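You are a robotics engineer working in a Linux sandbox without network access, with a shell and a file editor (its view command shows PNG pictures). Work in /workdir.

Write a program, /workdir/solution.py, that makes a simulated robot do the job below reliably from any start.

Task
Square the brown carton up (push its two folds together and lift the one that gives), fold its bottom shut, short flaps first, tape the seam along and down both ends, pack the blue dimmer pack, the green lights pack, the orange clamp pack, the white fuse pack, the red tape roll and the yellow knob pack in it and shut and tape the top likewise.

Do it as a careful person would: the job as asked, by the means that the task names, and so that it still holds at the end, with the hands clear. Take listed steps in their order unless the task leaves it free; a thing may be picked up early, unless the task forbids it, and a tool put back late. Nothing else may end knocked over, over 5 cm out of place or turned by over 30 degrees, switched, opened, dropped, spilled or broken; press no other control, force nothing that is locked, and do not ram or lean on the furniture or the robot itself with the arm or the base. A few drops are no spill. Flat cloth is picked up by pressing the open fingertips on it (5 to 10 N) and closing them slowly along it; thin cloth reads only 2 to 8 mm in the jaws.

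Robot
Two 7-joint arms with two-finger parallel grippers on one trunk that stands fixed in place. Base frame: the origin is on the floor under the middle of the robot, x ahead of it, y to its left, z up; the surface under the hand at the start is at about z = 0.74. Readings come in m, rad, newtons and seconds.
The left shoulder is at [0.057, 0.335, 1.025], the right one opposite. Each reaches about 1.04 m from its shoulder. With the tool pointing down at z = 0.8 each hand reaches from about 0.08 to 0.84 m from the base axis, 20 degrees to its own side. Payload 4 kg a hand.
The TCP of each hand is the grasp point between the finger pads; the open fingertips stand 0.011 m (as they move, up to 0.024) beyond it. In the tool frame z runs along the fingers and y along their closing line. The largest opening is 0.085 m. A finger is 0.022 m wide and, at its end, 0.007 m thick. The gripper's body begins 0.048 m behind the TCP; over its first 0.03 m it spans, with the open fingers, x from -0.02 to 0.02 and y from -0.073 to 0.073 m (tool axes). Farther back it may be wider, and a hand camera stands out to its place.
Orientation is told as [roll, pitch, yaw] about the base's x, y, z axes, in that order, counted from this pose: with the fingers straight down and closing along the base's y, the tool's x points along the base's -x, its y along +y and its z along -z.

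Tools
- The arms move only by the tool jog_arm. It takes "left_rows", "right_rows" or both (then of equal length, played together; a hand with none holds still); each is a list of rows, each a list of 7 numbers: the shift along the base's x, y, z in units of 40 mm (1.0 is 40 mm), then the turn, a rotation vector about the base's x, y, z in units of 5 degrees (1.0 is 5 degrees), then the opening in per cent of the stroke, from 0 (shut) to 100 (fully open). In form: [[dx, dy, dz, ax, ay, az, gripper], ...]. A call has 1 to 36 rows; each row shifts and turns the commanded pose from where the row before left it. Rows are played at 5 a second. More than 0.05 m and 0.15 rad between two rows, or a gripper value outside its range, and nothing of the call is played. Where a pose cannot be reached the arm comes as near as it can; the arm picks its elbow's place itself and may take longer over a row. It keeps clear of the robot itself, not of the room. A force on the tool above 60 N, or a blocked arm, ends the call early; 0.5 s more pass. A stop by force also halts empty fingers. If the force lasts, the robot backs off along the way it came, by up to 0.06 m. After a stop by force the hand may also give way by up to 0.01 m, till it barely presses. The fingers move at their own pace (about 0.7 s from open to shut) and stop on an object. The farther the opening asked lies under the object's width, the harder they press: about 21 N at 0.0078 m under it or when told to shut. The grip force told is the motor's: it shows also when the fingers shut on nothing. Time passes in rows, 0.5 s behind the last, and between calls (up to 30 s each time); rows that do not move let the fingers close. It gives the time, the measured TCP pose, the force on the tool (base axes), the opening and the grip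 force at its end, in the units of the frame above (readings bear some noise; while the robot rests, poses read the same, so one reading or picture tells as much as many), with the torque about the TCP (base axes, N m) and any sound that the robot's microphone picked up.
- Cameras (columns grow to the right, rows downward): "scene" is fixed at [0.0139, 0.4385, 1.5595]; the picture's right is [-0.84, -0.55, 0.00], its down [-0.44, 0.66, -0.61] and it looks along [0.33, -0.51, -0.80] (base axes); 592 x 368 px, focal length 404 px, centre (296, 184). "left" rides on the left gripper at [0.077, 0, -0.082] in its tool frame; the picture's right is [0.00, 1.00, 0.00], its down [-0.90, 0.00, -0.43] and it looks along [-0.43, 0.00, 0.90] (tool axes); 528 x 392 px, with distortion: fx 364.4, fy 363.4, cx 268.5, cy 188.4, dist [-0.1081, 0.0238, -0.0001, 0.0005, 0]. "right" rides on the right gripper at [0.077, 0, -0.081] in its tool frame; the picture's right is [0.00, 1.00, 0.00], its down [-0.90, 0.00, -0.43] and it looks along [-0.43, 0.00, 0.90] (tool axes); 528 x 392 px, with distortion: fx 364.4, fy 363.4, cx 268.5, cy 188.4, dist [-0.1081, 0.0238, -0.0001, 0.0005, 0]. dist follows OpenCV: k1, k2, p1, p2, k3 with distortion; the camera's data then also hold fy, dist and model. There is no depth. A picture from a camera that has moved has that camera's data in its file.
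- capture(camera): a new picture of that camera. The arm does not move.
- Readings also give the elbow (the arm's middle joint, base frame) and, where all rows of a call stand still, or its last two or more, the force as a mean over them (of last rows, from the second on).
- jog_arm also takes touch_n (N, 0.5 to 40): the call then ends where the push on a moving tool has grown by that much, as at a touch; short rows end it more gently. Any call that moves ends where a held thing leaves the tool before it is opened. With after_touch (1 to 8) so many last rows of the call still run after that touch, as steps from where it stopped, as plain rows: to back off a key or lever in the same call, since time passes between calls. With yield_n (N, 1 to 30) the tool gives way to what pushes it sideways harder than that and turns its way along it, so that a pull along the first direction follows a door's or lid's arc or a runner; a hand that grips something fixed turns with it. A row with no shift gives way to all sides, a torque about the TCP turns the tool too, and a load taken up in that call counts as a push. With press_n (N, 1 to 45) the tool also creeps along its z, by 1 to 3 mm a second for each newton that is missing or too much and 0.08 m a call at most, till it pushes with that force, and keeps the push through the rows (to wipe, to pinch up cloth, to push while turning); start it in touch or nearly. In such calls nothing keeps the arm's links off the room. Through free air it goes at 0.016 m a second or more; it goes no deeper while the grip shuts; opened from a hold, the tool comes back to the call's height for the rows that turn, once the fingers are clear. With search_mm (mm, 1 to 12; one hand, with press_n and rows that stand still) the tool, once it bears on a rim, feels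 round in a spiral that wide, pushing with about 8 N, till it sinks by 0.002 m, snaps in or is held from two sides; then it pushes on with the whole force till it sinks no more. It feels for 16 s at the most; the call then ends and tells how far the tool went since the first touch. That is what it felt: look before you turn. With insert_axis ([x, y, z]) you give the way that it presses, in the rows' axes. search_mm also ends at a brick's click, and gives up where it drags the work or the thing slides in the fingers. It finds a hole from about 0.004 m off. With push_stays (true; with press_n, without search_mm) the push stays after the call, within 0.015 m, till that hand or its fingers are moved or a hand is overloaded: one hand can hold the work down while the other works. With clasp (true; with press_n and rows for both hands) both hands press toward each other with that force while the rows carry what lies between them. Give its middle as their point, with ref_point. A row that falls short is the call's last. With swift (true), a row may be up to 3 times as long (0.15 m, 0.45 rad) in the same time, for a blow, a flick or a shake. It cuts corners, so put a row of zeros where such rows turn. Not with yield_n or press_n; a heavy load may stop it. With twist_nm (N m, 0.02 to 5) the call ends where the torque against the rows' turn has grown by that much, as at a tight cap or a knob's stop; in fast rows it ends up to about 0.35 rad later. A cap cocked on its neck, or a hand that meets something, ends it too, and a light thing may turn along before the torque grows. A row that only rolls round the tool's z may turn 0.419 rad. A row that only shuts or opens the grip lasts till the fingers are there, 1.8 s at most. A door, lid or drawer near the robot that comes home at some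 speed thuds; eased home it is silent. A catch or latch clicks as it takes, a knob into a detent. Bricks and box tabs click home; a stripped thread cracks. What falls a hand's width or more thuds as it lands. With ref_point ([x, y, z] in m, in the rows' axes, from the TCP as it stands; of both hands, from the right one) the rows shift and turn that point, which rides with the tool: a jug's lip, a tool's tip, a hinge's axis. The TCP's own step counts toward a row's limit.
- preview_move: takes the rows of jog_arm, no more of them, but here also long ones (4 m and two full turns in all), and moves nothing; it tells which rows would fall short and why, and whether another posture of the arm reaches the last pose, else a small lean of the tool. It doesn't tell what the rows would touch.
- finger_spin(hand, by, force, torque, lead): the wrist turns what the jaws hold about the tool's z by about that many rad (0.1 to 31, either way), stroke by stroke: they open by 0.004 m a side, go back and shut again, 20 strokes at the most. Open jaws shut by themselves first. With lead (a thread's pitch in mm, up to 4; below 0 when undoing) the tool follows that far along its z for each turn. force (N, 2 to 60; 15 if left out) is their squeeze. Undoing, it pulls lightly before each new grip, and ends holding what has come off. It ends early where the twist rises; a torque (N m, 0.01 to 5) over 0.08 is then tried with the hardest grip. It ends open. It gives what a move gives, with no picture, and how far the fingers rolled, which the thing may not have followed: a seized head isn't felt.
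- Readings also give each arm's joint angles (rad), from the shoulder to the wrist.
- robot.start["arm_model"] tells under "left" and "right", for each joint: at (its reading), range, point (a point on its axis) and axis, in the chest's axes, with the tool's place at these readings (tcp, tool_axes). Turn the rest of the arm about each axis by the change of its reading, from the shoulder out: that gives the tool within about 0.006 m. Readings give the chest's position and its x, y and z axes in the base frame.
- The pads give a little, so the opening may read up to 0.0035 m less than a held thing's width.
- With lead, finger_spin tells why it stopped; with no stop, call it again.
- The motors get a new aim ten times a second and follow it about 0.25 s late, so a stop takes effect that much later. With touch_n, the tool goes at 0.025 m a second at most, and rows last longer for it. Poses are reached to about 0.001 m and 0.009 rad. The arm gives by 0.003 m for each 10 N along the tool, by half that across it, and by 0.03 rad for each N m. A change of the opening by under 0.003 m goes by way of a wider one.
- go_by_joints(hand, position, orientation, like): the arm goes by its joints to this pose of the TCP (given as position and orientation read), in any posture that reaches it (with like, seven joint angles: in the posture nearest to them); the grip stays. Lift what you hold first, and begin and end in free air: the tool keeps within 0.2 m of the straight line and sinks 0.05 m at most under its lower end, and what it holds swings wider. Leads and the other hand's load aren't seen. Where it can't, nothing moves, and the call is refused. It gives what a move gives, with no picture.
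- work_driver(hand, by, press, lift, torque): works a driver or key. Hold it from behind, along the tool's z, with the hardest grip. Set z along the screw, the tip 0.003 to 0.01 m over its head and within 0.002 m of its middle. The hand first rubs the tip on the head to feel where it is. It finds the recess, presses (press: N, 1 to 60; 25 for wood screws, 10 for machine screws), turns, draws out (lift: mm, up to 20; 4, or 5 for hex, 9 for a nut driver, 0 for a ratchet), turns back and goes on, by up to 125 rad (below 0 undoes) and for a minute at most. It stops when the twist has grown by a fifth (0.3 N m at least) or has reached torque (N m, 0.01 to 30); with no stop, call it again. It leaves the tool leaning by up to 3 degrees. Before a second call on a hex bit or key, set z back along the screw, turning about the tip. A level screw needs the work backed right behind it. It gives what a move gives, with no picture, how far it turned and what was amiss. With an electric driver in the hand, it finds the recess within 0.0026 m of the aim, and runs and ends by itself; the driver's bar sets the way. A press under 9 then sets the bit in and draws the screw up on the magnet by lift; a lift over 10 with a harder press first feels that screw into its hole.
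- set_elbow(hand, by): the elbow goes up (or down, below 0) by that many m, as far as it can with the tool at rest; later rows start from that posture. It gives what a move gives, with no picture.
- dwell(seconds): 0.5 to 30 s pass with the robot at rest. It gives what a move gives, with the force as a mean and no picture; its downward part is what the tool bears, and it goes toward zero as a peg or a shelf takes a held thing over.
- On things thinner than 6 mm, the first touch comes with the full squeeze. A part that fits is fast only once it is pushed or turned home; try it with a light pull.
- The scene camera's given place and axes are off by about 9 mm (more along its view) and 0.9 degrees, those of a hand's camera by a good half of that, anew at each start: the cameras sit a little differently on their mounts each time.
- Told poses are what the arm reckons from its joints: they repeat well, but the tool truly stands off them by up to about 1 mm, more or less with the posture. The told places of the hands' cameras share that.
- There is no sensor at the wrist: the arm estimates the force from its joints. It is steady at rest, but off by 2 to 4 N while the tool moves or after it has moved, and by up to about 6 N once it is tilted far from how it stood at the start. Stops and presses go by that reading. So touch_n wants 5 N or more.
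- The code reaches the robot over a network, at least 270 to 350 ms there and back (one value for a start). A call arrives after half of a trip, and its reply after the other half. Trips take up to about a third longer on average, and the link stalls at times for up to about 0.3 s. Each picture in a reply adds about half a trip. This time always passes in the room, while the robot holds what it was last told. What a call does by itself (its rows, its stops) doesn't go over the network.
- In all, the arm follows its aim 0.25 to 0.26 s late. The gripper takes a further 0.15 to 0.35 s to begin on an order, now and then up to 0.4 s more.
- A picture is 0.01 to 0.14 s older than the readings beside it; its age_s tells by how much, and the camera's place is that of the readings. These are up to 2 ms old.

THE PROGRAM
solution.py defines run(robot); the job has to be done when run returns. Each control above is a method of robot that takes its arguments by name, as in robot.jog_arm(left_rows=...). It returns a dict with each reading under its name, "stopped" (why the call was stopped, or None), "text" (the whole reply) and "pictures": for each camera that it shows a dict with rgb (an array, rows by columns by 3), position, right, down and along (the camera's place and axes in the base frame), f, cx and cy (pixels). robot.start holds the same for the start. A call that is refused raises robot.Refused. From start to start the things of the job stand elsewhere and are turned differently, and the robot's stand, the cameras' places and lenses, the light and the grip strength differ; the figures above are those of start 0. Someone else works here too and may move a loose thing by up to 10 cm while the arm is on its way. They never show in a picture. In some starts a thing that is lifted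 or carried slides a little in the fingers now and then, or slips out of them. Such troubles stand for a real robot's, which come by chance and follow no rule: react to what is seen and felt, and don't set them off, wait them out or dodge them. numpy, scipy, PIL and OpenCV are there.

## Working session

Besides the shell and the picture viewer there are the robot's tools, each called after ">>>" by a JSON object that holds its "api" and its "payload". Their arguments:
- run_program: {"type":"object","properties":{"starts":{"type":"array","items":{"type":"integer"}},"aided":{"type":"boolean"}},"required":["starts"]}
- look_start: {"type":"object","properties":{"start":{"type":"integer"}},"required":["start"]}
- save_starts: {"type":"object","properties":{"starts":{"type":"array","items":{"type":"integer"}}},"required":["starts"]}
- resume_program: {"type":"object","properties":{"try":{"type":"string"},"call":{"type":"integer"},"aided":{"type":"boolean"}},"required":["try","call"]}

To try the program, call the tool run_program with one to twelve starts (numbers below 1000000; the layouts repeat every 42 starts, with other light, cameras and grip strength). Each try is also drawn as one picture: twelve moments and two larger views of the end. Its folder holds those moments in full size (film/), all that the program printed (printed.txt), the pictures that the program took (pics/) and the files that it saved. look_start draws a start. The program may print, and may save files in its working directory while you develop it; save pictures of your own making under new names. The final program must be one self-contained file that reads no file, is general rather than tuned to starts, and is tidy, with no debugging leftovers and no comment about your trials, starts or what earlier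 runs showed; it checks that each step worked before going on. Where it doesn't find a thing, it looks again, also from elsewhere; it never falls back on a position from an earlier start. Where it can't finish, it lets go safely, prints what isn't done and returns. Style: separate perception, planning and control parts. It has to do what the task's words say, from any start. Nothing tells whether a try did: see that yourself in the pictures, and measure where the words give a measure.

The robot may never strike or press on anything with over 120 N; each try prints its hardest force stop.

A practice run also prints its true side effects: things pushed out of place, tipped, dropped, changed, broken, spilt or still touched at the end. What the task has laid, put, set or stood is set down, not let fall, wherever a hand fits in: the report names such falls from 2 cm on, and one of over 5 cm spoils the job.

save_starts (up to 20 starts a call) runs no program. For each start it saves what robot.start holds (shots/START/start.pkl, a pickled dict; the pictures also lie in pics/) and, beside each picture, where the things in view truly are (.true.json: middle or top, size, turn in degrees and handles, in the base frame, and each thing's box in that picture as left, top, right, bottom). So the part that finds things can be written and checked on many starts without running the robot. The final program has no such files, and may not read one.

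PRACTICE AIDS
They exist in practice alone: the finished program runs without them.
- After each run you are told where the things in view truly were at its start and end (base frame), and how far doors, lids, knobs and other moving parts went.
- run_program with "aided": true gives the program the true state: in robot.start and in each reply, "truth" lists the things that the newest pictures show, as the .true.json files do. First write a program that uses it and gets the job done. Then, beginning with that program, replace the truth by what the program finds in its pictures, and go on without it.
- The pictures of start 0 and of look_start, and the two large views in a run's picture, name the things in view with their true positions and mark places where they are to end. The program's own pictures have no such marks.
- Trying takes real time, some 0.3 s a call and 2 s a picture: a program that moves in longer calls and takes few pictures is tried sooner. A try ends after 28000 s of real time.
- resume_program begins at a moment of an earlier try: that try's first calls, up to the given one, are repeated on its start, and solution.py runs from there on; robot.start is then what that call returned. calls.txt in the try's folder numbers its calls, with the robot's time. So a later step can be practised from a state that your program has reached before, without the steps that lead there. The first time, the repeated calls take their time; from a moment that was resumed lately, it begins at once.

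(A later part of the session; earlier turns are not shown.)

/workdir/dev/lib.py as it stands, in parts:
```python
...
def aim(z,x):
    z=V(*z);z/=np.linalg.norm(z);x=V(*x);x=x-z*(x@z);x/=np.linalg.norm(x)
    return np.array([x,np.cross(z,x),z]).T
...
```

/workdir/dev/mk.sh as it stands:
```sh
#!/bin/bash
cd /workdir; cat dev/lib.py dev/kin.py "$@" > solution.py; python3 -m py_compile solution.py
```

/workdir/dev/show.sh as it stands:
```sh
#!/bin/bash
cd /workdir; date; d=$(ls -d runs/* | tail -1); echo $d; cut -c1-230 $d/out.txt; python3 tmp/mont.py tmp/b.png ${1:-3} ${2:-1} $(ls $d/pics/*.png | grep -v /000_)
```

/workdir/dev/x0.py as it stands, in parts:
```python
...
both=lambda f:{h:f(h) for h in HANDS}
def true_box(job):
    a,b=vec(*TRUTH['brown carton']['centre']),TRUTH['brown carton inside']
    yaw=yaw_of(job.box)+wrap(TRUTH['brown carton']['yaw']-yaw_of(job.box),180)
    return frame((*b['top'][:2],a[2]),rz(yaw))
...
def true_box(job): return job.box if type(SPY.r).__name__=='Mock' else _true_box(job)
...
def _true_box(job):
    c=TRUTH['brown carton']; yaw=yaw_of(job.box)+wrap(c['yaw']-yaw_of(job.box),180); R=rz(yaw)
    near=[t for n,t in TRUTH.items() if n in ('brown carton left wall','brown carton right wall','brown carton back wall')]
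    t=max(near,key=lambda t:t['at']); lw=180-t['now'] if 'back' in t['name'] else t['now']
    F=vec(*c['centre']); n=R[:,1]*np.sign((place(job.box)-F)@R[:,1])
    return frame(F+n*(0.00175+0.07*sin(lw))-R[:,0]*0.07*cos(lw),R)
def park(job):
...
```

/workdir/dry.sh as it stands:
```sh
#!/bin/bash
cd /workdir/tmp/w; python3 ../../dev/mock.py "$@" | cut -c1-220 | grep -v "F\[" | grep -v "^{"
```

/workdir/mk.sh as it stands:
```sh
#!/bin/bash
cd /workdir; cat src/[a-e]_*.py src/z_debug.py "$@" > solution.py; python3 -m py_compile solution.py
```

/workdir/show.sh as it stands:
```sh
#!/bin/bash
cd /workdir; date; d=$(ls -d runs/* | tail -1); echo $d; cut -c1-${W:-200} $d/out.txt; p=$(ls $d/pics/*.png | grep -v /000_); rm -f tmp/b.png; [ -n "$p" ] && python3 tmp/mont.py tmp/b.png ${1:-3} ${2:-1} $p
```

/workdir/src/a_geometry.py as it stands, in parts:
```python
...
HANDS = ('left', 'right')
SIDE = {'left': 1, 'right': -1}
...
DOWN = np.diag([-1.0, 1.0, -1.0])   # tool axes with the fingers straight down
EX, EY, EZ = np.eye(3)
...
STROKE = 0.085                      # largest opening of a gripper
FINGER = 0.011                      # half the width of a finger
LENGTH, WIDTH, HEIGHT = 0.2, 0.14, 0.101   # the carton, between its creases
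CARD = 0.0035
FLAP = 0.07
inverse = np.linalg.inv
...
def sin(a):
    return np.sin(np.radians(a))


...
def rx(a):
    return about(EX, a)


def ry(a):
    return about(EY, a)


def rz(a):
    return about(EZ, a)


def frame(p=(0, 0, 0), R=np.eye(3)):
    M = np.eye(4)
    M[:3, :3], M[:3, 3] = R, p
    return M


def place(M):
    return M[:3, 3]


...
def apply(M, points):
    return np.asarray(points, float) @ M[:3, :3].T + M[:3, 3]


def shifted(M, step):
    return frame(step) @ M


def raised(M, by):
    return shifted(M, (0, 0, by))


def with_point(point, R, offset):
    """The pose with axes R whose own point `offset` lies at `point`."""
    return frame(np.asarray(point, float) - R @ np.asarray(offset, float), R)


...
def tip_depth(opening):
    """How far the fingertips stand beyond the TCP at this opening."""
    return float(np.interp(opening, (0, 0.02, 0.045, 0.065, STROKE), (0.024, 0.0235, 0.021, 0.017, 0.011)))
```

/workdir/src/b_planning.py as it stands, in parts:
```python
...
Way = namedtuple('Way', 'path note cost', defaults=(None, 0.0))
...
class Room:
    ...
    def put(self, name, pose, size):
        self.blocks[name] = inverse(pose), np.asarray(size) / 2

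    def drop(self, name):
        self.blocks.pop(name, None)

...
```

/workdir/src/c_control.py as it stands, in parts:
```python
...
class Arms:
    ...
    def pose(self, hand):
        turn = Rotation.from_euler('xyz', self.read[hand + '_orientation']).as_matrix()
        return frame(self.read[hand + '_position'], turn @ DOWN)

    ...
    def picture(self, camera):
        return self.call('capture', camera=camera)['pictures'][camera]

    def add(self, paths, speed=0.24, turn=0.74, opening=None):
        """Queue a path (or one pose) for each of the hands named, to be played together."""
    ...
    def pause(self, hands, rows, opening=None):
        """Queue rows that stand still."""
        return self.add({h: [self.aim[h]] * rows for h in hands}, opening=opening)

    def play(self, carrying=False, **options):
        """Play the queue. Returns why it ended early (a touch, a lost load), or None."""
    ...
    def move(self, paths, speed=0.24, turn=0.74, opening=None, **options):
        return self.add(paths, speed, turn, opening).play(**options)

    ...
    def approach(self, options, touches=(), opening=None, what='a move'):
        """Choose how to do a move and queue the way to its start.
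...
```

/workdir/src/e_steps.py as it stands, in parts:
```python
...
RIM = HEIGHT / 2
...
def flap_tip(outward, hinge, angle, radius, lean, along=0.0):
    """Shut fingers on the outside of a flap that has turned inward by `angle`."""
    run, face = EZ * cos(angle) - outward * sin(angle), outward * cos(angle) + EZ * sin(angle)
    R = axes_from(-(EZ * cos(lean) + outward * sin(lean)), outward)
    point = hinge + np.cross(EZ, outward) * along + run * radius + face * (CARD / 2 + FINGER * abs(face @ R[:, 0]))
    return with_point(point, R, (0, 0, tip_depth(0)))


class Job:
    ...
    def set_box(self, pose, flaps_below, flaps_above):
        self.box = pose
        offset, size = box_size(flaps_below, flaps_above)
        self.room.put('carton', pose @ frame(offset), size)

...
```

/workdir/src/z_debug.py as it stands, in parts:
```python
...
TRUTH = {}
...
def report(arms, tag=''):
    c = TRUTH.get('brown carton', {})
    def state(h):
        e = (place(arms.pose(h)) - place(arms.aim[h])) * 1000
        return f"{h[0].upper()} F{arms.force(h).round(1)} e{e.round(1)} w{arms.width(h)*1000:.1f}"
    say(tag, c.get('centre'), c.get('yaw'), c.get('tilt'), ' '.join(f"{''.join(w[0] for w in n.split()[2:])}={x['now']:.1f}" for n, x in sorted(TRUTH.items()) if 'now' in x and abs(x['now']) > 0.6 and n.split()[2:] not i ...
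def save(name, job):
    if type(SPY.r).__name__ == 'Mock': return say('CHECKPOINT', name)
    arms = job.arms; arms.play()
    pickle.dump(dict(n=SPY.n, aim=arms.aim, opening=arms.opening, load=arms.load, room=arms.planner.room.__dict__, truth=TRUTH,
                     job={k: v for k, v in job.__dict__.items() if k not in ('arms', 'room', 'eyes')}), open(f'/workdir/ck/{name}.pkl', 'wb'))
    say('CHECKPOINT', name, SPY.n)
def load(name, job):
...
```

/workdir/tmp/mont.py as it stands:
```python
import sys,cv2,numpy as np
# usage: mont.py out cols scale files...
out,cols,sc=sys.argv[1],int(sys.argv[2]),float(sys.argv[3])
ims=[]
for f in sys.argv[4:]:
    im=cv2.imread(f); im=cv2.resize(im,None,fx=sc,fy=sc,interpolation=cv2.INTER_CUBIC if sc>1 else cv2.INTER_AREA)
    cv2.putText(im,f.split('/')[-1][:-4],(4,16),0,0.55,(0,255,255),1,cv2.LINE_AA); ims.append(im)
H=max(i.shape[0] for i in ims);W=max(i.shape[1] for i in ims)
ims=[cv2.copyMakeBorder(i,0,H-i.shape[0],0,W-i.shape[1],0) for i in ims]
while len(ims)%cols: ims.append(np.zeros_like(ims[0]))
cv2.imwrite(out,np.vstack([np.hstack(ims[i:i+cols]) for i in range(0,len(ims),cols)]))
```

```bash
cd /workdir; W=200 ./show.sh 4 0.7
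```

```text
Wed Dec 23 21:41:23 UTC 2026
runs/044_start61
[113 246s]   plan 0.1s cost 1.1 [('r', '1.1', 0, 0, [1.5, -0.3, 2.1, 2.1, 0.2, 0.7, 0.5])]
[116 254s] above [0.351, -0.111, 0.861] -138.0 90 bbf=90.0 btf=1.7 fbf=90.4 ftf=0.8 lbf=90.0 lw=87.2 rbf=95.3 L F[4.8 1.4 0.5] e[ 0.2 -1.  -0.5] w84.8 R F[-1.4 -0.8 -3.5] e[-0.6  0.4 -0.2] w22.0
   in hand: turned -0.4 tcp [-0.1962  0.0335 -0.0067] tau 35.3 y 0.0501 0.0341
[118 255s] lower [0.351, -0.111, 0.861] -138.0 90 bbf=90.0 btf=1.7 fbf=90.4 ftf=0.8 lbf=90.0 lw=87.2 rbf=95.3 L F[4.3 1.9 0.2] e[ 0.2 -1.  -0.5] w84.8 R F[ 1.  -0.1 -3.8] e[-0.3 -0.1  0.1] w22.0
[119 257s] lower [0.351, -0.111, 0.861] -138.0 90 bbf=90.0 btf=1.7 fbf=90.4 ftf=0.8 lbf=90.0 lw=87.2 rbf=95.3 L F[ 4.8  1.2 -0.2] e[ 0.2 -0.9 -0.5] w84.8 R F[-0.2 -0.6 -0.7] e[-0.5 -0.2 -0.1] w22.0
[120 258s] lower [0.351, -0.111, 0.861] -138.0 90 bbf=90.0 btf=1.7 fbf=90.4 ftf=0.8 lbf=90.0 lw=87.2 rbf=95.3 L F[ 5.2  1.  -0.2] e[ 0.2 -0.9 -0.5] w84.8 R F[ 1.4  0.9 -1.7] e[ 0.3 -0.4  0.7] w22.0
[121 260s] lower [0.351, -0.111, 0.861] -138.0 90 bbf=90.0 btf=1.7 fbf=90.4 ftf=0.8 lbf=90.0 lw=87.2 rbf=95.3 L F[4.7 1.3 0.2] e[ 0.2 -0.9 -0.5] w84.8 R F[ 0.1 -0.4 -1.7] e[-0.8 -0.1  0.4] w22.0
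[122 261s] lower [0.351, -0.111, 0.861] -138.0 90 bbf=90.0 btf=1.7 fbf=90.4 ftf=0.8 lbf=90.0 lw=87.2 rbf=95.3 L F[5.1 1.5 0.8] e[-0.1 -0.7 -0.3] w84.8 R F[-0.4  0.2 11.9] e[ 0.6 -0.5  4.5] w22.0
   in hand: turned -21.8 tcp [-0.191   0.0335 -0.0003] tau 13.9 y 0.0512 0.0338
{'name': 'blue tape gun', 'centre': [0.407, -0.525, 0.769], 'size': [0.307, 0.125, 0.058], 'yaw': 0.0, 'tilt': 0, 'foot_top_z': [0.74, 0.798], 'handles': [[0.313, -0.542, 0.769]], 'at': 123}
{'name': 'blue tape gun', 'centre': [0.407, -0.525, 0.769], 'size': [0.307, 0.125, 0.058], 'yaw': 0.0, 'tilt': 0, 'foot_top_z': [0.74, 0.798], 'handles': [[0.313, -0.542, 0.769]], 'at': 125}
[125 265s] CHECKPOINT laid 125
[125 265s]   plan 2.6s cost 2.1 [('l', '0.7', 0, 0, [0.4, 0.4, -0.9, 2.1, 1.2, 0.5, 1.8]), ('r', '1.4', 1, 0, [-0.3, 0.8, -0.2, 1.3, 2.8, -1.7, 2.5])]
[131 287s] clasped [0.351, -0.111, 0.861] -138.0 90 bbf=90.0 btf=1.7 fbf=90.3 lbf=90.0 lw=87.2 rbf=95.3 L F[-5.7  9.1  4. ] e[-3.9  3.7 -0.4] w60.8 R F[ 9.1 -7.9 -1.9] e[ 4.  -5.   0.5] w60.5
[133 290s] flip [0.43, -0.068, 0.878] 176.0 89 bbf=89.9 btf=1.7 fbf=90.3 lbf=90.0 lw=87.2 rbf=95.3 L F[-0.6  8.1 -0.5] e[ 2.   6.2 -2.1] w60.8 R F[  1.9 -11.6  -0.5] e[ 1.1 -6.  -0.8] w60.5
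[135 294s] flip [0.43, -0.068, 0.943] 176.0 90 bbf=89.9 btf=0.7 fbf=90.3 lbf=90.0 lw=87.2 rbf=95.0 L F[1.6 9.2 0.5] e[ 2.8  6.5 -0.8] w61.6 R F[  1.4 -12.5  -3.4] e[ 1.3 -5.4 -0.8] w61.6
[137 297s] flip [0.428, -0.069, 0.893] 155.0 90 bbf=89.9 btf=0.7 fbf=90.3 lbf=90.0 lw=87.2 rbf=95.0 L F[ 0.5 11.   3.1] e[ 2.7  6.3 -1. ] w61.6 R F[ -0.4 -13.   -2.9] e[ 0.7 -5.9 -0.8] w61.6
[139 301s] flip [0.425, -0.068, 0.906] -4.0 90 bbf=89.9 btf=0.7 fbf=90.3 lbf=90.0 lw=87.2 rbf=94.1 L F[ 0.8 10.9  1.4] e[ 2.5  6.4 -2. ] w61.6 R F[  0.8 -13.2  -1.8] e[ 0.3 -5.7 -0.6] w61.2
[141 305s] flip [0.423, -0.067, 0.822] -4.0 90 bbf=89.8 btf=0.7 fbf=90.3 lbf=90.0 lw=87.2 rbf=93.2 L F[2.1 9.4 2.4] e[ 2.7  7.  -1.4] w61.2 R F[  0.9 -11.4  -1.1] e[ 1.1 -5.5 -0.1] w60.8
[142 307s] set down [0.424, -0.068, 0.792] -4.0 90 bbf=89.8 btf=0.7 fbf=90.3 lbf=90.0 lw=87.2 rbf=93.0 L F[2.8 9.3 4.6] e[ 2.7  6.7 -1.1] w61.6 R F[  2.3 -11.1   2.9] e[ 1.3 -5.7  0.5] w61.2
  [143] TEXT ['stopped in row 3 (left hand): the held thing left the tool; the commanded pose is now the measured one']
[145 310s] let go [0.422, -0.068, 0.792] -4.0 90 bbf=89.8 btf=0.7 fbf=90.3 lbf=90.0 lw=87.2 rbf=92.8 L F[-1.3  0.6 -0.9] e[-0.  -0.7  0.9] w60.1 R F[ 1.2 -0.1 -0.9] e[-0.3  0.1  0.3] w59.5
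[[ 0.9976  0.0698  0.      0.4136]
 [-0.0698  0.9976  0.     -0.1393]
 [ 0.      0.      1.      0.792 ]
 [ 0.      0.      0.      1.    ]]
[146 312s] CHECKPOINT flipped 146
[146 312s]   plan 1.2s cost 1.6 [('r', '1.6', 0, 0, [-1.9, -0.6, -1.7, 1.9, 2.5, -1.3, 0.4])]
[146 312s]   plan 0.8s cost 1.6 [('l', '1.6', 6, 0, [-2.0, -0.7, -2.6, 1.3, 2.8, -1.3, -0.5])]
[150 325s] pinched [0.421, -0.068, 0.792] -4.0 90 bbf=89.8 fbf=90.3 lbf=90.0 lw=87.2 rbf=92.8 L F[-0.7 -0.9  2.5] e[-0.6 -1.2  0.5] w60.1 R F[ 0.9 -0.4  0.7] e[-0.2 -0.2 -0.3] w3.6
[152 326s] lifted [0.421, -0.07, 0.818] -4.0 88 bbf=89.8 btf=-1.8 fbf=90.3 lbf=90.0 lw=87.2 rbf=92.8 L F[-0.7 -1.1  2.6] e[-0.5 -1.2  0.5] w60.1 R F[ 1.8 -0.9 -0.1] e[-0.3  0.1  0.5] w3.6
[153 330s] turned [0.363, -0.089, 0.818] 46.0 88 bbf=89.8 btf=-1.8 fbf=90.3 lbf=89.9 lw=87.2 rbf=92.8 L F[-1.1 -1.8  2.8] e[-0.5 -1.2  0.5] w60.1 R F[ 0.1 -1.1 -0.6] e[0.1 0.  0.3] w3.6
[154 332s] down [0.361, -0.088, 0.793] 46.0 90 bbf=89.8 fbf=90.3 lbf=89.9 lw=87.2 rbf=92.8 L F[-0.9 -1.5  2.4] e[-0.6 -1.2  0.5] w60.1 R F[-0.2  0.6  0.1] e[-0.  -0.2 -0. ] w3.6
[155 334s] free [0.361, -0.088, 0.792] 46.0 90 bbf=89.8 fbf=90.3 lbf=89.9 lw=87.2 rbf=92.8 L F[-0.4 -1.3  2.4] e[-0.5 -1.2  0.4] w60.1 R F[ 1.3  1.3 -0.9] e[-0.1 -0.6  0.2] w40.0
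[[ 0.6947 -0.7193  0.      0.4102]
 [ 0.7193  0.6947  0.     -0.1402]
 [ 0.      0.      1.      0.792 ]
 [ 0.      0.      0.      1.    ]]
[156 334s] CHECKPOINT upright 156
```

View /workdir/tmp/b.png

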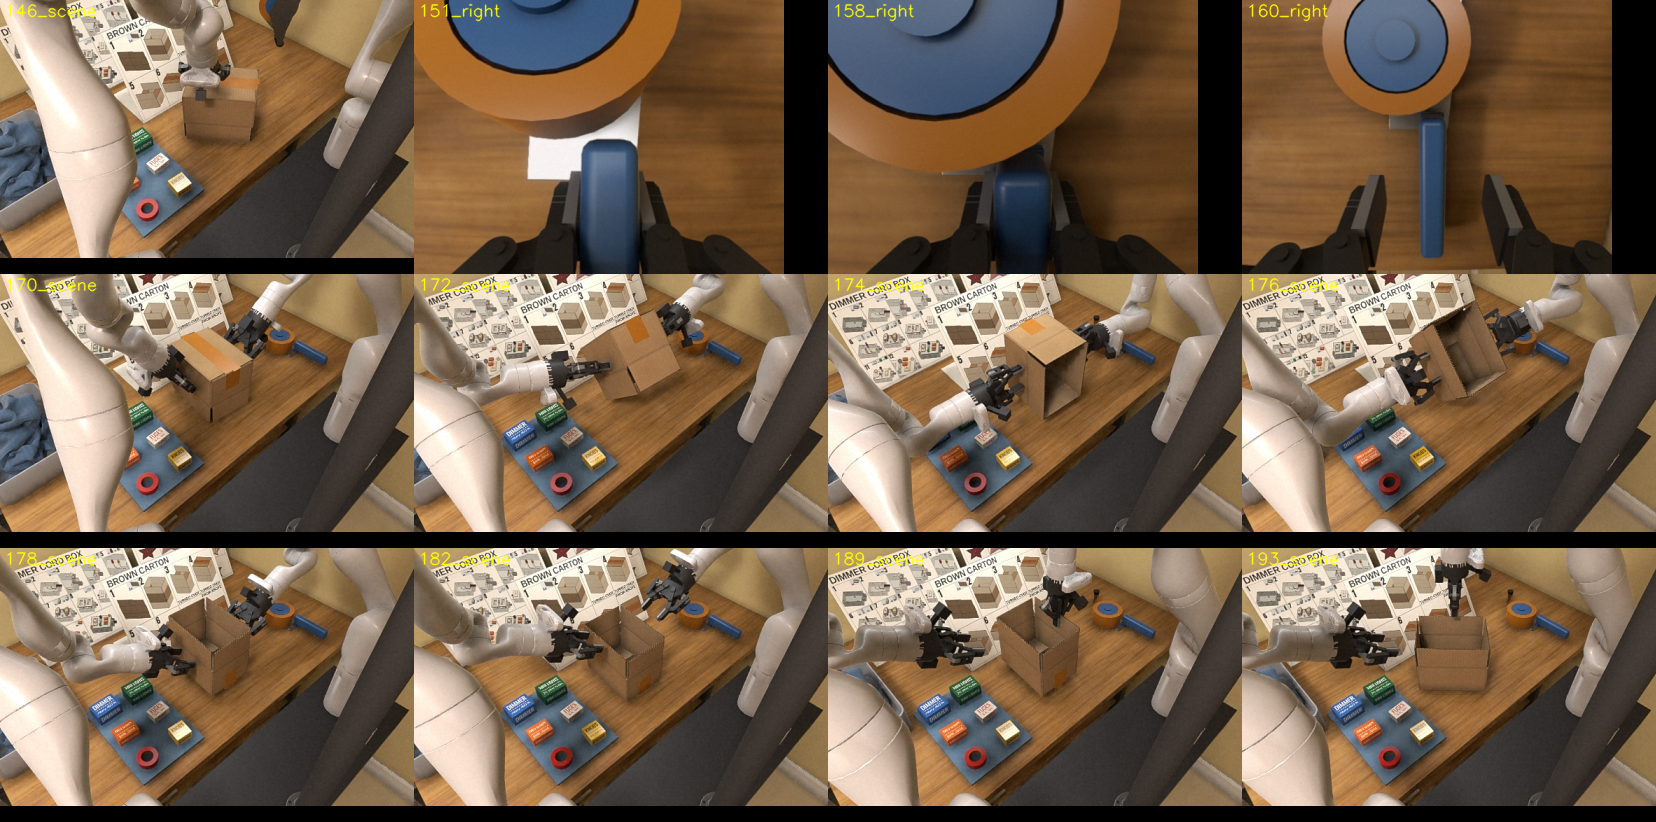

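```bash
cd /workdir; sed -i "s/return frame(F+n\*(0.00175+0.07\*sin(lw))-R\[:,0\]\*0.07\*cos(lw),R)/return frame(F+n*(0.00175+0.07*sin(lw))+rz(c['yaw'])[:,0]*0.07*cos(lw),R)/" dev/x0.py
cat > dev/x14.py <<'E'
FLOOR=-RIM+0.0055
# name, size (along the carton, across, high), place along the carton, what it stands on
LAYOUT=[('blue dimmer pack',(0.072,0.05,0.04),-0.044,0),('green lights pack',(0.076,0.052,0.04),0.046,0),
 ('orange clamp pack',(0.06,0.042,0.03),-0.06,0.04),('white fuse pack',(0.054,0.036,0.022),0.003,0.04),
 ('red tape roll',(0.054,0.054,0.019),0.003,0.062),('yellow knob pack',(0.046,0.046,0.028),0.061,0.04)]
def main(robot):
    job=Job(robot); arms=job.arms; load('upright',job); arms.picture('scene'); job.set_box(true_box(job),0,1); B=job.box
    arms.move({'right':[raised(arms.aim['right'],0.05),shifted(raised(arms.aim['right'],0.08),(0,-0.2,0))]})
    for name,size,u,base in LAYOUT:
        t=TRUTH[name]; I=frame(t['centre'],rz(t['yaw'])); h='left'
        mouth=size[1]+0.022; reach=min(0.022,size[2]-0.006)
        ways=[]
        for facing in ((-np.sign(u),) if abs(u)>0.02 else (1,-1)):
          pitch=np.interp(abs(u),(0.02,0.021,0.045,0.062),(-12,12,12,20))
          for turn in ((0,180) if size[0]!=size[1] else (0,90,180,270)):
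            grip=with_point((0,0,size[2]/2-reach),ry(pitch)@rz(180)@DOWN,(FINGER*np.sign(pitch),0,tip_depth(size[1])))
            grip[0,3]=-0.012*sin(pitch)*-1
            pick=I@frame(R=rz(turn))@grip; put=B@frame((u,0,FLOOR+base+size[2]/2+0.001),rz(0 if facing>0 else 180))@grip
            high=place(B)[2]+RIM+FLAP+0.06
            over=raised(put,high-place(put)[2]); up=raised(pick,high-place(pick)[2])
            ways.append(Way([raised(pick,0.1),pick,up,over,put,over],(facing,turn)))
        way=arms.approach({h:ways},('goods','carton'),{h:mouth})[h]; p=way.path
        arms.play(); arms.picture(h)
        arms.add({h:raised(p[1],0.03)}).move({h:p[1]},speed=0.06); arms.pause([h],1,{h:0}).play(); report(arms,'grip '+name)
        arms.move({h:p[2:4]},carrying=True); report(arms,'over'); arms.picture(h)
        arms.move({h:raised(p[4],0.02)},speed=0.12,carrying=True); report(arms,'near')
        arms.move({h:p[4]},speed=0.04,carrying=True); report(arms,'down'); arms.picture(h); a=TRUTH[name]['centre']
        arms.pause([h],1,{h:size[1]+0.01}).play(); arms.move({h:p[5]},speed=0.15); arms.picture(h)
        t=TRUTH[name]; print('   ',name,'held',apply(inverse(B),a)*1000,'rest',apply(inverse(B),t['centre'])*1000,t['yaw'],t['tilt'],t['foot_top_z'])
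    arms.picture('scene'); job.set_box(true_box(job),0,1); save('packed',job)
E
./mk.sh dev/x0.py dev/x14.py; NOWHY=1 ./dry.sh 19 | cut -c1-190 | grep -v held
```

```text
===== 19
[158 3s]   plan 0.3s cost 0.8 [('l', '0.8', 1, 0, [-0.3, 0.6, -0.6, 1.8, 0.2, 0.8, -2.0])]
[172 26s]   plan 0.1s cost 0.4 [('l', '0.4', 0, 4, None)]
[184 46s]   plan 0.2s cost 0.8 [('l', '0.8', 0, 4, None)]
[196 65s]   plan 0.2s cost 0.1 [('l', '0.1', 1, 4, None)]
[208 83s]   plan 0.3s cost 0.3 [('l', '0.3', 7, 4, None)]
[220 104s]   plan 0.2s cost 0.1 [('l', '0.1', 0, 4, None)]
[233 122s] CHECKPOINT packed
```

>>> {"api": "resume_program", "payload": {"try": "044_start61", "call": 156, "aided": true}}

```text
start 61: the program ran to its end; ended at 467 s after 77 calls; force stops 0; side effects: none; picture: runs/045_start61/film.png
truly, at the start (base frame, m): brown carton middle [0.37, -0.125, 0.742], turned -90.0 degrees; blue dimmer pack middle [0.49, 0.192, 0.771], turned -88.0 degrees; brown carton inside top [0.325, -0.125, 0.813], turned -90.0 degrees; green lights pack middle [0.49, 0.086, 0.771], turned -92.0 degrees; orange clamp pack middle [0.39, 0.192, 0.766], turned -93.0 degrees; white fuse pack middle [0.39, 0.086, 0.762], turned -86.0 degrees; red tape roll middle [0.292, 0.192, 0.76], turned -90.0 degrees; yellow knob pack middle [0.292, 0.086, 0.765], turned -94.0 degrees; carton leaflet middle [0.66, -0.195, 0.873], turned -90.0 degrees; brown carton front top flap middle [0.456, -0.125, 0.742], turned to 0.0 degrees (shut 90.0, open 0.0); brown carton left top flap middle [0.452, -0.095, 0.748], turned to 0.0 degrees (shut 90.0, open 0.0); brown carton back top flap middle [0.456, -0.265, 0.751], turned to 0.0 degrees (shut 90.0, open 0.0); brown carton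 left wall middle [0.37, -0.095, 0.748], turned to 2.0 degrees (shut 90.0, open 0.0); brown carton back wall middle [0.37, -0.265, 0.751], turned to 178.0 degrees (shut 90.0, open 0.0); goods board middle [0.39, 0.14, 0.745], turned -90.0 degrees; brown carton left bottom flap middle [0.288, -0.095, 0.748], turned to 0.0 degrees (shut 90.0, open 0.0)
truly, at the end (base frame, m): brown carton middle [0.361, -0.088, 0.792], turned 46.0 degrees; blue dimmer pack middle [0.384, -0.167, 0.768], turned -134.0 degrees; green lights pack middle [0.448, -0.102, 0.768], turned -134.0 degrees; orange clamp pack middle [0.372, -0.182, 0.803], turned 46.0 degrees; white fuse pack middle [0.418, -0.133, 0.798], turned -134.0 degrees; red tape roll middle [0.418, -0.134, 0.819], turned -134.0 degrees; yellow knob pack middle [0.457, -0.094, 0.802], turned 136.0 degrees; brown carton right top flap middle [0.485, -0.062, 0.875], turned to -0.0 degrees (shut 90.0, open 0.0); brown carton back top flap middle [0.469, -0.183, 0.879], turned to -0.4 degrees (shut 90.0, open 0.0); brown carton front top flap middle [0.361, -0.088, 0.879], turned to -0.2 degrees (shut 90.0, open 0.0); brown carton left top flap middle [0.344, -0.209, 0.875], turned to -0.0 degrees (shut 90.0, open 0.0); brown carton right wall middle [0.486, -0.062, 0.793], turned to 87.2 degrees (shut 90.0, open 0.0); brown carton back wall middle [0.469, -0.183, 0.793], turned to 92.8 degrees (shut 90.0, open 0.0); brown carton right bottom flap middle [0.462, -0.089, 0.746], turned to 89.9 degrees (shut 90.0, open 0.0); brown carton left wall middle [0.344, -0.209, 0.793], turned to 87.2 degrees (shut 90.0, open 0.0); brown carton back bottom flap middle [0.443, -0.158, 0.742], turned to 89.8 degrees (shut 90.0, open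 0.0)
truly, parts that move: brown carton front top flap turns from 90 (shut) to 0 (open) degrees: 0 at the start, -0.2 to 0.8 on the way, -0.2 at the end; brown carton left top flap turns from 90 (shut) to 0 (open) degrees: 0 at the start, 0 to 0 on the way, -0 at the end; brown carton back top flap turns from 90 (shut) to 0 (open) degrees: 0 at the start, -0.4 to 0 on the way, -0.4 at the end; brown carton left wall turns from 90 (shut) to 0 (open) degrees: 2 at the start, 2 to 87.2 on the way, 87.2 at the end; brown carton back wall turns from 90 (shut) to 0 (open) degrees: 178 at the start, 92.8 to 178 on the way, 92.8 at the end; brown carton left bottom flap turns from 90 (shut) to 0 (open) degrees: 0 at the start, 0 to 90 on the way, 89.9 at the end; brown carton front bottom flap turns from 90 (shut) to 0 (open) degrees: 90.4 at the start, 90.2 to 90.4 on the way, 90.2 at the end; brown carton back bottom flap turns from 90 (shut) to 0 (open) degrees: 90 at the start, 89.8 to 90 on the way, 89.8 at the end
```

```bash
cd /workdir; W=230 ./show.sh 4 0.7 | sed 's/bbf.*rbf=[0-9.]*//; s/ R F.*//'; d=$(ls -d runs/* | tail -1); python3 tmp/mont.py tmp/b.png 4 0.7 $(ls $d/pics/*left.png | sed -n '1,8p;13,24p')
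```

```text
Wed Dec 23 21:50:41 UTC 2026
runs/045_start61
[158 337s]   plan 0.3s cost 0.8 [('l', '0.8', 1, 0, [-0.3, 0.6, -0.6, 1.8, 0.2, 0.8, -2.0])]
[164 351s] grip blue dimmer pack [0.361, -0.088, 0.792] 46.0 90  L F[ 2.3 -0.3  0.5] e[-0.1 -0.3  0.5] w50.1
[165 355s] over [0.361, -0.088, 0.792] 46.0 90  L F[ 2.4 -1.1  0.6] e[1.4 0.9 1.7] w50.1
[167 359s] near [0.361, -0.088, 0.792] 46.0 90  L F[1.5 0.5 0.1] e[-0.5 -0.2 -0.6] w50.1
[168 360s] down [0.361, -0.088, 0.793] 46.0 90  L F[ 1.  -0.5  1.9] e[ 0.1 -0.4  0.1] w50.1
    blue dimmer pack held [-44.2702   0.2436 -24.    ] rest [-44.2702   0.2436 -24.    ] -134.0 0 [0.747, 0.788]
[172 364s]   plan 0.1s cost 0.5 [('l', '0.5', 0, 4, None)]
[176 374s] grip green lights pack [0.361, -0.088, 0.792] 46.0 90  L F[ 4.1  0.7 -0.1] e[ 0.3 -1.   0.3] w51.2
[177 377s] over [0.361, -0.088, 0.792] 46.0 90  L F[ 2.2  2.1 -0.3] e[ 0.2 -0.9 -0.9] w51.2
[179 380s] near [0.361, -0.088, 0.792] 46.0 90  L F[1.9 0.9 1.3] e[-0.9 -1.  -0.6] w51.2
[180 381s] down [0.361, -0.088, 0.793] 46.0 90  L F[0.6 1.  2.4] e[-0.3 -1.2 -0.3] w51.2
    green lights pack held [ 46.945   -0.6414 -24.    ] rest [ 46.945   -0.6414 -24.    ] -134.0 0 [0.747, 0.788]
[184 385s]   plan 0.1s cost 0.7 [('l', '0.7', 0, 4, None)]
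[188 393s] grip orange clamp pack [0.361, -0.088, 0.792] 46.0 90  L F[ 1.4 -0.1  2.2] e[-0.1 -1.5 -0.7] w42.0
[189 398s] over [0.361, -0.088, 0.792] 46.0 90  L F[ 0.4  0.6 -1. ] e[ 0.2 -1.6 -0.6] w42.0
[191 401s] near [0.361, -0.088, 0.792] 46.0 90  L F[1.3 0.5 1.1] e[-0.2 -1.5 -0.9] w42.0
[192 402s] down [0.361, -0.088, 0.792] 46.0 90  L F[ 1.4 -0.3  2.1] e[ 0.  -1.7 -0.9] w42.0
    orange clamp pack held [-62.6768  -0.8495  11.    ] rest [-63.3962  -1.5442  11.    ] 46.0 0 [0.787, 0.818]
[196 406s]   plan 0.1s cost 0.1 [('l', '0.1', 1, 4, None)]
[200 414s] grip white fuse pack [0.361, -0.088, 0.792] 46.0 90  L F[1.8 0.6 3.5] e[ 0.3 -1.  -0.4] w36.0
[201 417s] over [0.361, -0.088, 0.792] 46.0 90  L F[ 1.6  1.2 -1.5] e[ 0.8 -1.4 -1.1] w36.0
[203 419s] near [0.361, -0.088, 0.792] 46.0 90  L F[3.7 0.9 0.3] e[ 0.6 -1.5 -0.5] w36.0
[204 421s] down [0.361, -0.088, 0.793] 46.0 90  L F[5.1 0.  2.1] e[ 0.7 -1.1 -1. ] w36.0
    white fuse pack held [ 3.8058 -0.5956  7.    ] rest [ 3.8058 -0.5956  7.    ] -134.0 0 [0.787, 0.81]
[208 425s]   plan 0.2s cost 0.3 [('l', '0.3', 2, 4, None)]
[212 433s] grip red tape roll [0.361, -0.088, 0.792] 46.0 90  L F[2.  1.3 0.6] e[ 0. -1. -1.] w54.0
[213 436s] over [0.361, -0.088, 0.792] 46.0 90  L F[ 2.5  2.9 -0.1] e[-0.1 -2.1 -0.9] w54.0
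[215 438s] near [0.361, -0.088, 0.792] 46.0 90  L F[1.1 2.9 1.4] e[-0.1 -2.2 -1. ] w54.0
[216 440s] down [0.361, -0.088, 0.792] 46.0 90  L F[ 3.1  1.  -0.7] e[ 0.3 -1.3 -1.5] w54.0
    red tape roll held [ 3.0864 -1.2902 28.    ] rest [ 3.0864 -1.2902 27.    ] -134.0 0 [0.809, 0.829]
[220 444s]   plan 0.2s cost 0.2 [('l', '0.2', 1, 4, None)]
[224 452s] grip yellow knob pack [0.361, -0.088, 0.792] 46.0 90  L F[ 3.6 -0.4  1.5] e[ 0.5 -2.  -0.6] w45.6
[225 457s] over [0.361, -0.088, 0.792] 46.0 90  L F[3.6 1.7 1.1] e[ 0.4 -2.9 -1.3] w45.6
[227 460s] near [0.361, -0.088, 0.792] 46.0 90  L F[ 2.3 -0.9 -0.9] e[ 0.6 -2.3  0. ] w45.6
[228 462s] down [0.361, -0.088, 0.792] 46.0 90  L F[ 3.2 -0.8 -0.6] e[ 0.1 -3.  -0.5] w45.2
    yellow knob pack held [59.6463 -2.2775 11.    ] rest [58.9517 -1.5581 10.    ] 136.0 0 [0.787, 0.816]
[233 466s] CHECKPOINT packed 233
```

View /workdir/tmp/b.png

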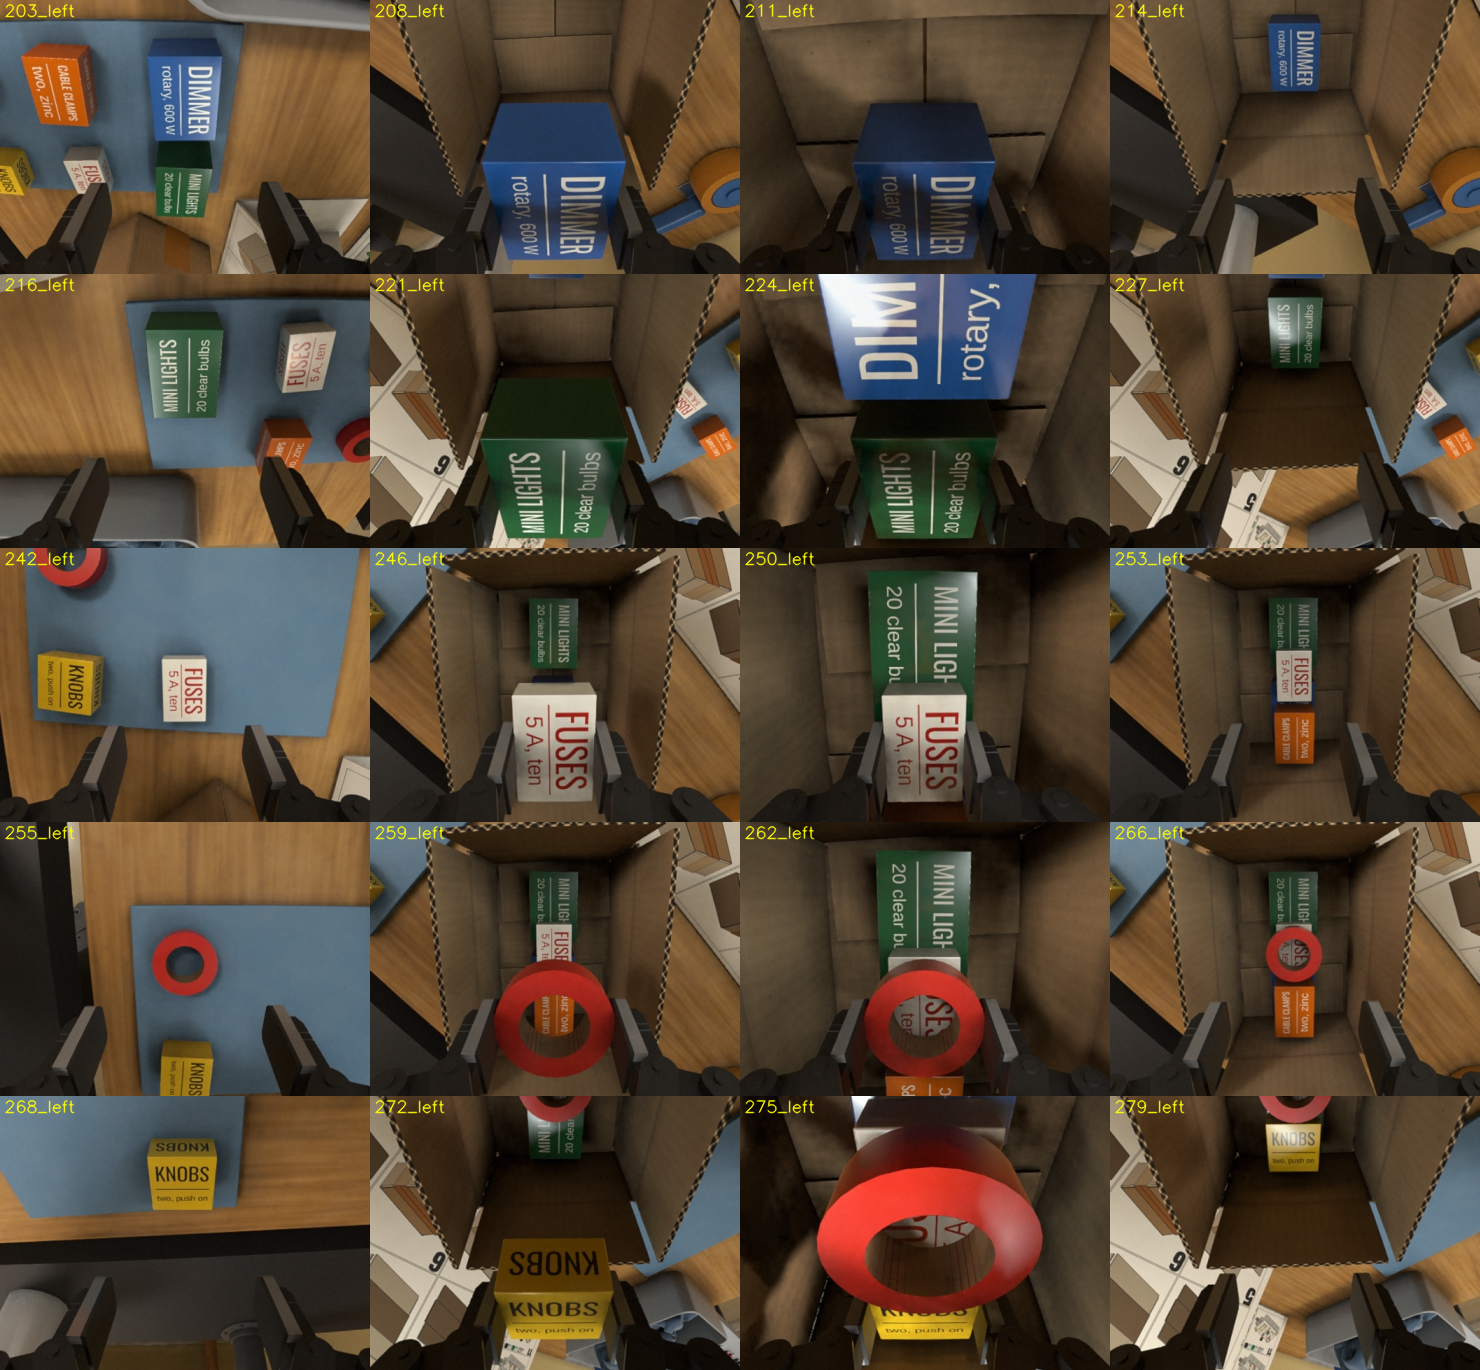

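```bash
cd /workdir; cat > dev/x15.py <<'E'
def main(robot):
    job=Job(robot); arms=job.arms; load('packed',job); B=job.box; job.room.drop('goods'); job.room.put('board',frame((0.39,0.14,0.745)),(0.29,0.2,0.012))
    arms.aim={h:arms.pose(h) for h in HANDS}
    arms.move({'left':shifted(arms.aim['left'],(0,0.15,0.05))})
    def short(h,a,lean=15,r=0.05):
        o=EX*SIDE[h]; return B@flap_tip(o,o*(LENGTH/2+CARD/2)+EZ*(RIM-CARD),a,r,lean)
    def long(h,a,lean=25,r=0.042):
        o=EY*SIDE[h]; return B@flap_tip(o,o*(WIDTH/2+CARD/2)+EZ*RIM,a,r,lean)
    arms.approach(both(lambda h:[Way([raised(shifted(short(h,0),B[:3,0]*SIDE[h]*0.025),0.02)]+[short(h,a) for a in (0,45,90,110)])]),('carton',),both(lambda h:0))
    arms.add(both(lambda h:[short(h,a) for a in np.linspace(0,112,9)]),speed=0.07).play(); arms.picture('scene'); report(arms,'over')
    arms.pause(HANDS,20).play()
    arms.move(both(lambda h:[short(h,a) for a in np.linspace(112,40,5)]+[raised(short(h,40),0.06)]),speed=0.12); arms.picture('scene'); report(arms,'short')
    arms.move({'right':shifted(arms.aim['right'],(0,-0.1,0.03))})
    def press(z,lean,flip): return B@with_point((0,0.028,RIM+z),rx(-lean)@rz(flip)@DOWN,(0,0,tip_depth(STROKE)))
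    job.set_box(B,0,1)
    w=arms.approach({'left':[Way([press(0.09,l,-90),press(-0.007,l,-90)]) for l in (3,)]},('carton',),{'left':STROKE})['left']
    arms.play(); arms.picture('left'); report(arms,'above')
    arms.move({'left':w.path[1]},speed=0.06); arms.picture('left'); arms.picture('scene'); report(arms,'pressed'); save('pressed',job)
    h='right'
    w=arms.approach({h:[Way([raised(shifted(long(h,0,l,0.05),B[:3,1]*SIDE[h]*0.025),0.02)]+[long(h,a,l,np.interp(a,(0,90),(0.05,0.04))) for a in (0,15,30,45,60,75,90,96)]) for l in (30,40,50)]},('carton',),{h:0})[h]
    for i in (1,3,5,7):
        arms.move({h:w.path[i:i+2]},speed=0.06); report(arms,'long')
    arms.picture('scene'); arms.picture('left'); report(arms)
    arms.move({'left':press(0.10,3,-90)},speed=0.12); arms.picture('left'); report(arms,'off')
    h='left'
    w=arms.approach({h:[Way([raised(shifted(long(h,0,l,0.05),B[:3,1]*SIDE[h]*0.025),0.02)]+[long(h,a,l,np.interp(a,(0,90),(0.05,0.04))) for a in (0,15,30,45,60,75,90,96)]) for l in (20,30,40)]},('carton',),{h:0})[h]
    for i in (1,3,5,7):
        arms.move({h:w.path[i:i+2]},speed=0.06); report(arms,'long')
    arms.picture('scene'); arms.pause(HANDS,10).play()
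    arms.move(both(lambda h:[long(h,75,35),long(h,45,35),shifted(raised(long(h,45,35),0.06),B[:3,1]*SIDE[h]*0.08)]),speed=0.12); arms.picture('scene'); arms.picture('left'); report(arms,'long')
    job.set_box(true_box(job),0,0.6); save('closed',job)
E
./mk.sh dev/x0.py dev/x15.py; NOWHY=1 ./dry.sh 19 | cut -c1-190 | grep -v held
```

```text
===== 19
[234 2s]   plan 0.2s cost 3.3 [('l', '1.1', 0, 1, None), ('r', '2.2', 0, 0, [-1.8, -0.8, -1.0, 2.4, 2.2, -1.4, 2.0])]
[242 24s]   plan 0.1s cost 1.5 [('l', '1.5', 0, 4, None)]
[247 36s] CHECKPOINT pressed
[247 36s]   plan 0.3s cost 0.9 [('r', '0.7', 2, 0, [-0.2, 1.0, -0.3, 1.1, 2.8, -1.7, 2.4])]
[257 52s]   plan 0.0s cost 0.4 [('l', '0.4', 2, 4, None)]
[266 67s] CHECKPOINT closed
```

>>> {"api": "resume_program", "payload": {"try": "045_start61", "call": 233, "aided": true}}

```text
start 61: the program ran to its end; ended at 534 s after 33 calls; force stops 0; side effects: none; picture: runs/046_start61/film.png
truly, at the start (base frame, m): brown carton middle [0.37, -0.125, 0.742], turned -90.0 degrees; blue dimmer pack middle [0.49, 0.192, 0.771], turned -88.0 degrees; brown carton inside top [0.325, -0.125, 0.813], turned -90.0 degrees; green lights pack middle [0.49, 0.086, 0.771], turned -92.0 degrees; orange clamp pack middle [0.39, 0.192, 0.766], turned -93.0 degrees; white fuse pack middle [0.39, 0.086, 0.762], turned -86.0 degrees; red tape roll middle [0.292, 0.192, 0.76], turned -90.0 degrees; yellow knob pack middle [0.292, 0.086, 0.765], turned -94.0 degrees; carton leaflet middle [0.66, -0.195, 0.873], turned -90.0 degrees; brown carton front top flap middle [0.456, -0.125, 0.742], turned to 0.0 degrees (shut 90.0, open 0.0); brown carton left top flap middle [0.452, -0.095, 0.748], turned to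 0.0 degrees (shut 90.0, open 0.0); brown carton back top flap middle [0.456, -0.265, 0.751], turned to 0.0 degrees (shut 90.0, open 0.0); brown carton left wall middle [0.37, -0.095, 0.748], turned to 2.0 degrees (shut 90.0, open 0.0); brown carton back wall middle [0.37, -0.265, 0.751], turned to 178.0 degrees (shut 90.0, open 0.0); goods board middle [0.39, 0.14, 0.745], turned -90.0 degrees; brown carton left bottom flap middle [0.288, -0.095, 0.748], turned to 0.0 degrees (shut 90.0, open 0.0)
truly, at the end (base frame, m): brown carton middle [0.361, -0.088, 0.792], turned 46.0 degrees; brown carton front top flap middle [0.38, -0.107, 0.866], turned to 50.0 degrees (shut 90.0, open 0.0); brown carton back top flap middle [0.448, -0.163, 0.865], turned to 52.5 degrees (shut 90.0, open 0.0); brown carton back wall middle [0.469, -0.182, 0.792], turned to 92.8 degrees (shut 90.0, open 0.0); brown carton left top flap middle [0.368, -0.182, 0.84], turned to 88.6 degrees (shut 90.0, open 0.0); brown carton right top flap middle [0.462, -0.088, 0.84], turned to 88.7 degrees (shut 90.0, open 0.0); carton leaflet middle [0.66, -0.195, 0.873], turned -90.0 degrees; brown carton right wall middle [0.485, -0.062, 0.792], turned to 87.2 degrees (shut 90.0, open 0.0); brown carton front bottom flap middle [0.386, -0.113, 0.742], turned to 90.0 degrees (shut 90.0, open 0.0); brown carton left wall middle [0.344, -0.209, 0.792], turned to 87.2 degrees (shut 90.0, open 0.0); goods board middle [0.39, 0.14, 0.745], turned -90.0 degrees; blue tape gun middle [0.407, -0.525, 0.769], turned 0.0 degrees; star leaflet middle [0.891, -0.425, 0.873], turned -90.0 degrees
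truly, parts that move: brown carton front top flap turns from 90 (shut) to 0 (open) degrees: 0 at the start, -0.2 to 90 on the way, 50 at the end; brown carton left top flap turns from 90 (shut) to 0 (open) degrees: 0 at the start, 0 to 106.9 on the way, 88.6 at the end; brown carton back top flap turns from 90 (shut) to 0 (open) degrees: 0 at the start, -0.4 to 90.5 on the way, 52.5 at the end; brown carton left wall turns from 90 (shut) to 0 (open) degrees: 2 at the start, 2 to 87.2 on the way, 87.2 at the end; brown carton back wall turns from 90 (shut) to 0 (open) degrees: 178 at the start, 92.8 to 178 on the way, 92.8 at the end; brown carton left bottom flap turns from 90 (shut) to 0 (open) degrees: 0 at the start, 0 to 89.9 on the way, 89.7 at the end; brown carton right top flap turns from 90 (shut) to 0 (open) degrees: -0 at the start, -0 to 108.4 on the way, 88.7 at the end; brown carton right wall turns from 90 (shut) to 0 (open) degrees: 87.2 at the start, 87.2 to 87.2 on the way, 87.2 at the end
```

```bash
cd /workdir; W=260 ./show.sh 4 0.7 | sed 's/[bflr]bf=[0-9.]* //g'
```

```text
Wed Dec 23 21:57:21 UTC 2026
runs/046_start61
[234 469s]   plan 0.2s cost 3.3 [('l', '1.2', 0, 1, None), ('r', '2.2', 0, 0, [-1.8, -0.8, -1.0, 2.4, 2.2, -1.4, 2.0])]
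[238 482s] over [0.361, -0.088, 0.793] 46.0 90 ltf=106.8 lw=87.2 rtf=108.4 L F[ 1.8 -1.   5.5] e[ 1.1 -0.7  3.1] w0.0 R F[-1.2  1.  10.9] e[-0.   0.4  3.5] w0.0
[241 490s] short [0.361, -0.088, 0.792] 46.0 90 ltf=62.2 lw=87.2 rtf=63.1 L F[ 2.3 -0.4 -0.1] e[ 0.1 -0.4 -0.2] w0.0 R F[ 1.5  0.1 -0.6] e[-0.5  0.   0.1] w0.0
[242 492s]   plan 0.1s cost 1.5 [('l', '1.5', 0, 4, None)]
[244 499s] above [0.361, -0.088, 0.792] 46.0 90 ltf=62.2 lw=87.2 rtf=63.1 L F[ 3.9 -0.6  0.8] e[ 1.9  1.1 -1.7] w84.8 R F[ 0.6 -0.2  0.3] e[-0.2  0.2 -0.4] w0.0
[247 502s] pressed [0.361, -0.088, 0.792] 46.0 90 ltf=94.1 lw=87.2 rtf=95.7 L F[2.8 0.2 4.3] e[1.3 0.5 0. ] w85.5 R F[ 0.1 -0.2 -0.2] e[-0.2  0.2 -0.3] w0.0
[247 502s] CHECKPOINT pressed 247
[247 502s]   plan 0.4s cost 1.0 [('r', '0.7', 2, 0, [-0.2, 1.0, -0.3, 1.1, 2.8, -1.7, 2.4])]
[250 512s] long [0.361, -0.088, 0.792] 46.0 90 btf=12.2 ltf=94.4 lw=87.2 rtf=96.0 L F[1.8 0.3 4.1] e[ 0.9  0.9 -0.2] w85.5 R F[ 5.1 -3.1  0.2] e[ 1.4 -1.5  0.9] w0.0
[251 514s] long [0.361, -0.088, 0.792] 46.0 90 btf=39.4 ltf=94.4 lw=87.2 rtf=96.0 L F[ 1.3 -0.1  3.9] e[ 0.9  0.9 -0.3] w85.2 R F[ 3.5 -2.2  6.1] e[ 1.  -1.   3.2] w0.0
[252 515s] long [0.361, -0.088, 0.792] 46.0 90 btf=68.2 ltf=94.4 lw=87.2 rtf=96.0 L F[ 1.7 -0.1  3.7] e[ 0.9  0.9 -0.3] w85.2 R F[-0.3 -2.2  8.2] e[-0.6  0.7  4.3] w0.0
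[253 516s] long [0.361, -0.088, 0.792] 46.0 90 btf=90.5 ltf=94.4 lw=87.2 rtf=96.0 L F[ 1.9 -0.2  4.1] e[ 0.9  0.9 -0.3] w85.2 R F[ 1.2 -2.   6.9] e[-0.9  0.8  3.2] w0.0
[255 516s]  [0.361, -0.088, 0.792] 46.0 90 btf=90.5 ltf=94.4 lw=87.2 rtf=96.0 L F[ 1.9 -0.2  4.1] e[ 0.9  0.9 -0.3] w85.2 R F[ 1.2 -2.   6.9] e[-0.9  0.8  3.2] w0.0
[257 519s] off [0.361, -0.088, 0.792] 46.0 90 btf=90.0 ltf=89.7 lw=87.2 rtf=89.7 L F[ 1.3 -0.8 -1.2] e[ 0.6  1.2 -1.3] w84.8 R F[ 1.5 -1.8  7.7] e[-0.9  0.8  3.5] w0.0
[257 519s]   plan 0.0s cost 0.4 [('l', '0.4', 2, 4, None)]
[258 523s] long [0.361, -0.088, 0.793] 46.0 90 btf=90.0 ftf=13.3 ltf=89.7 lw=87.2 rtf=89.7 L F[-1.   5.6  0.5] e[ 0.2  1.9 -1.2] w0.0 R F[ 2.2 -2.1  6.9] e[-0.4  0.4  3.6] w0.0
[259 525s] long [0.361, -0.088, 0.792] 46.0 90 btf=90.0 ftf=43.9 ltf=89.7 lw=87.2 rtf=89.7 L F[-2.1  4.6  3.2] e[ 0.5  2.  -0.1] w0.0 R F[ 1.  -1.6  6.2] e[-0.7  0.7  3.5] w0.0
[260 526s] long [0.361, -0.088, 0.792] 46.0 90 btf=90.0 ftf=69.6 ltf=89.7 lw=87.2 rtf=89.7 L F[-1.1  4.4  8.4] e[1.4 0.9 3. ] w0.0 R F[ 1.  -1.2  5.8] e[-0.8  0.7  3.5] w0.0
[261 527s] long [0.361, -0.088, 0.792] 46.0 90 btf=90.0 ftf=90.0 ltf=89.7 lw=87.2 rtf=89.7 L F[0.6 3.5 8.9] e[1.6 0.6 2.8] w0.0 R F[ 1.  -1.2  6.1] e[-0.8  0.7  3.5] w0.0
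[266 533s] long [0.361, -0.088, 0.792] 46.0 90 btf=52.5 ftf=50.0 ltf=88.6 lw=87.2 rtf=88.7 L F[ 0.6 -0.1 -1.2] e[ 1.3  0.9 -0.9] w0.0 R F[0.3 0.4 0.3] e[ 0.2  0.1 -0.2] w0.0
[266 533s] CHECKPOINT closed 266
```

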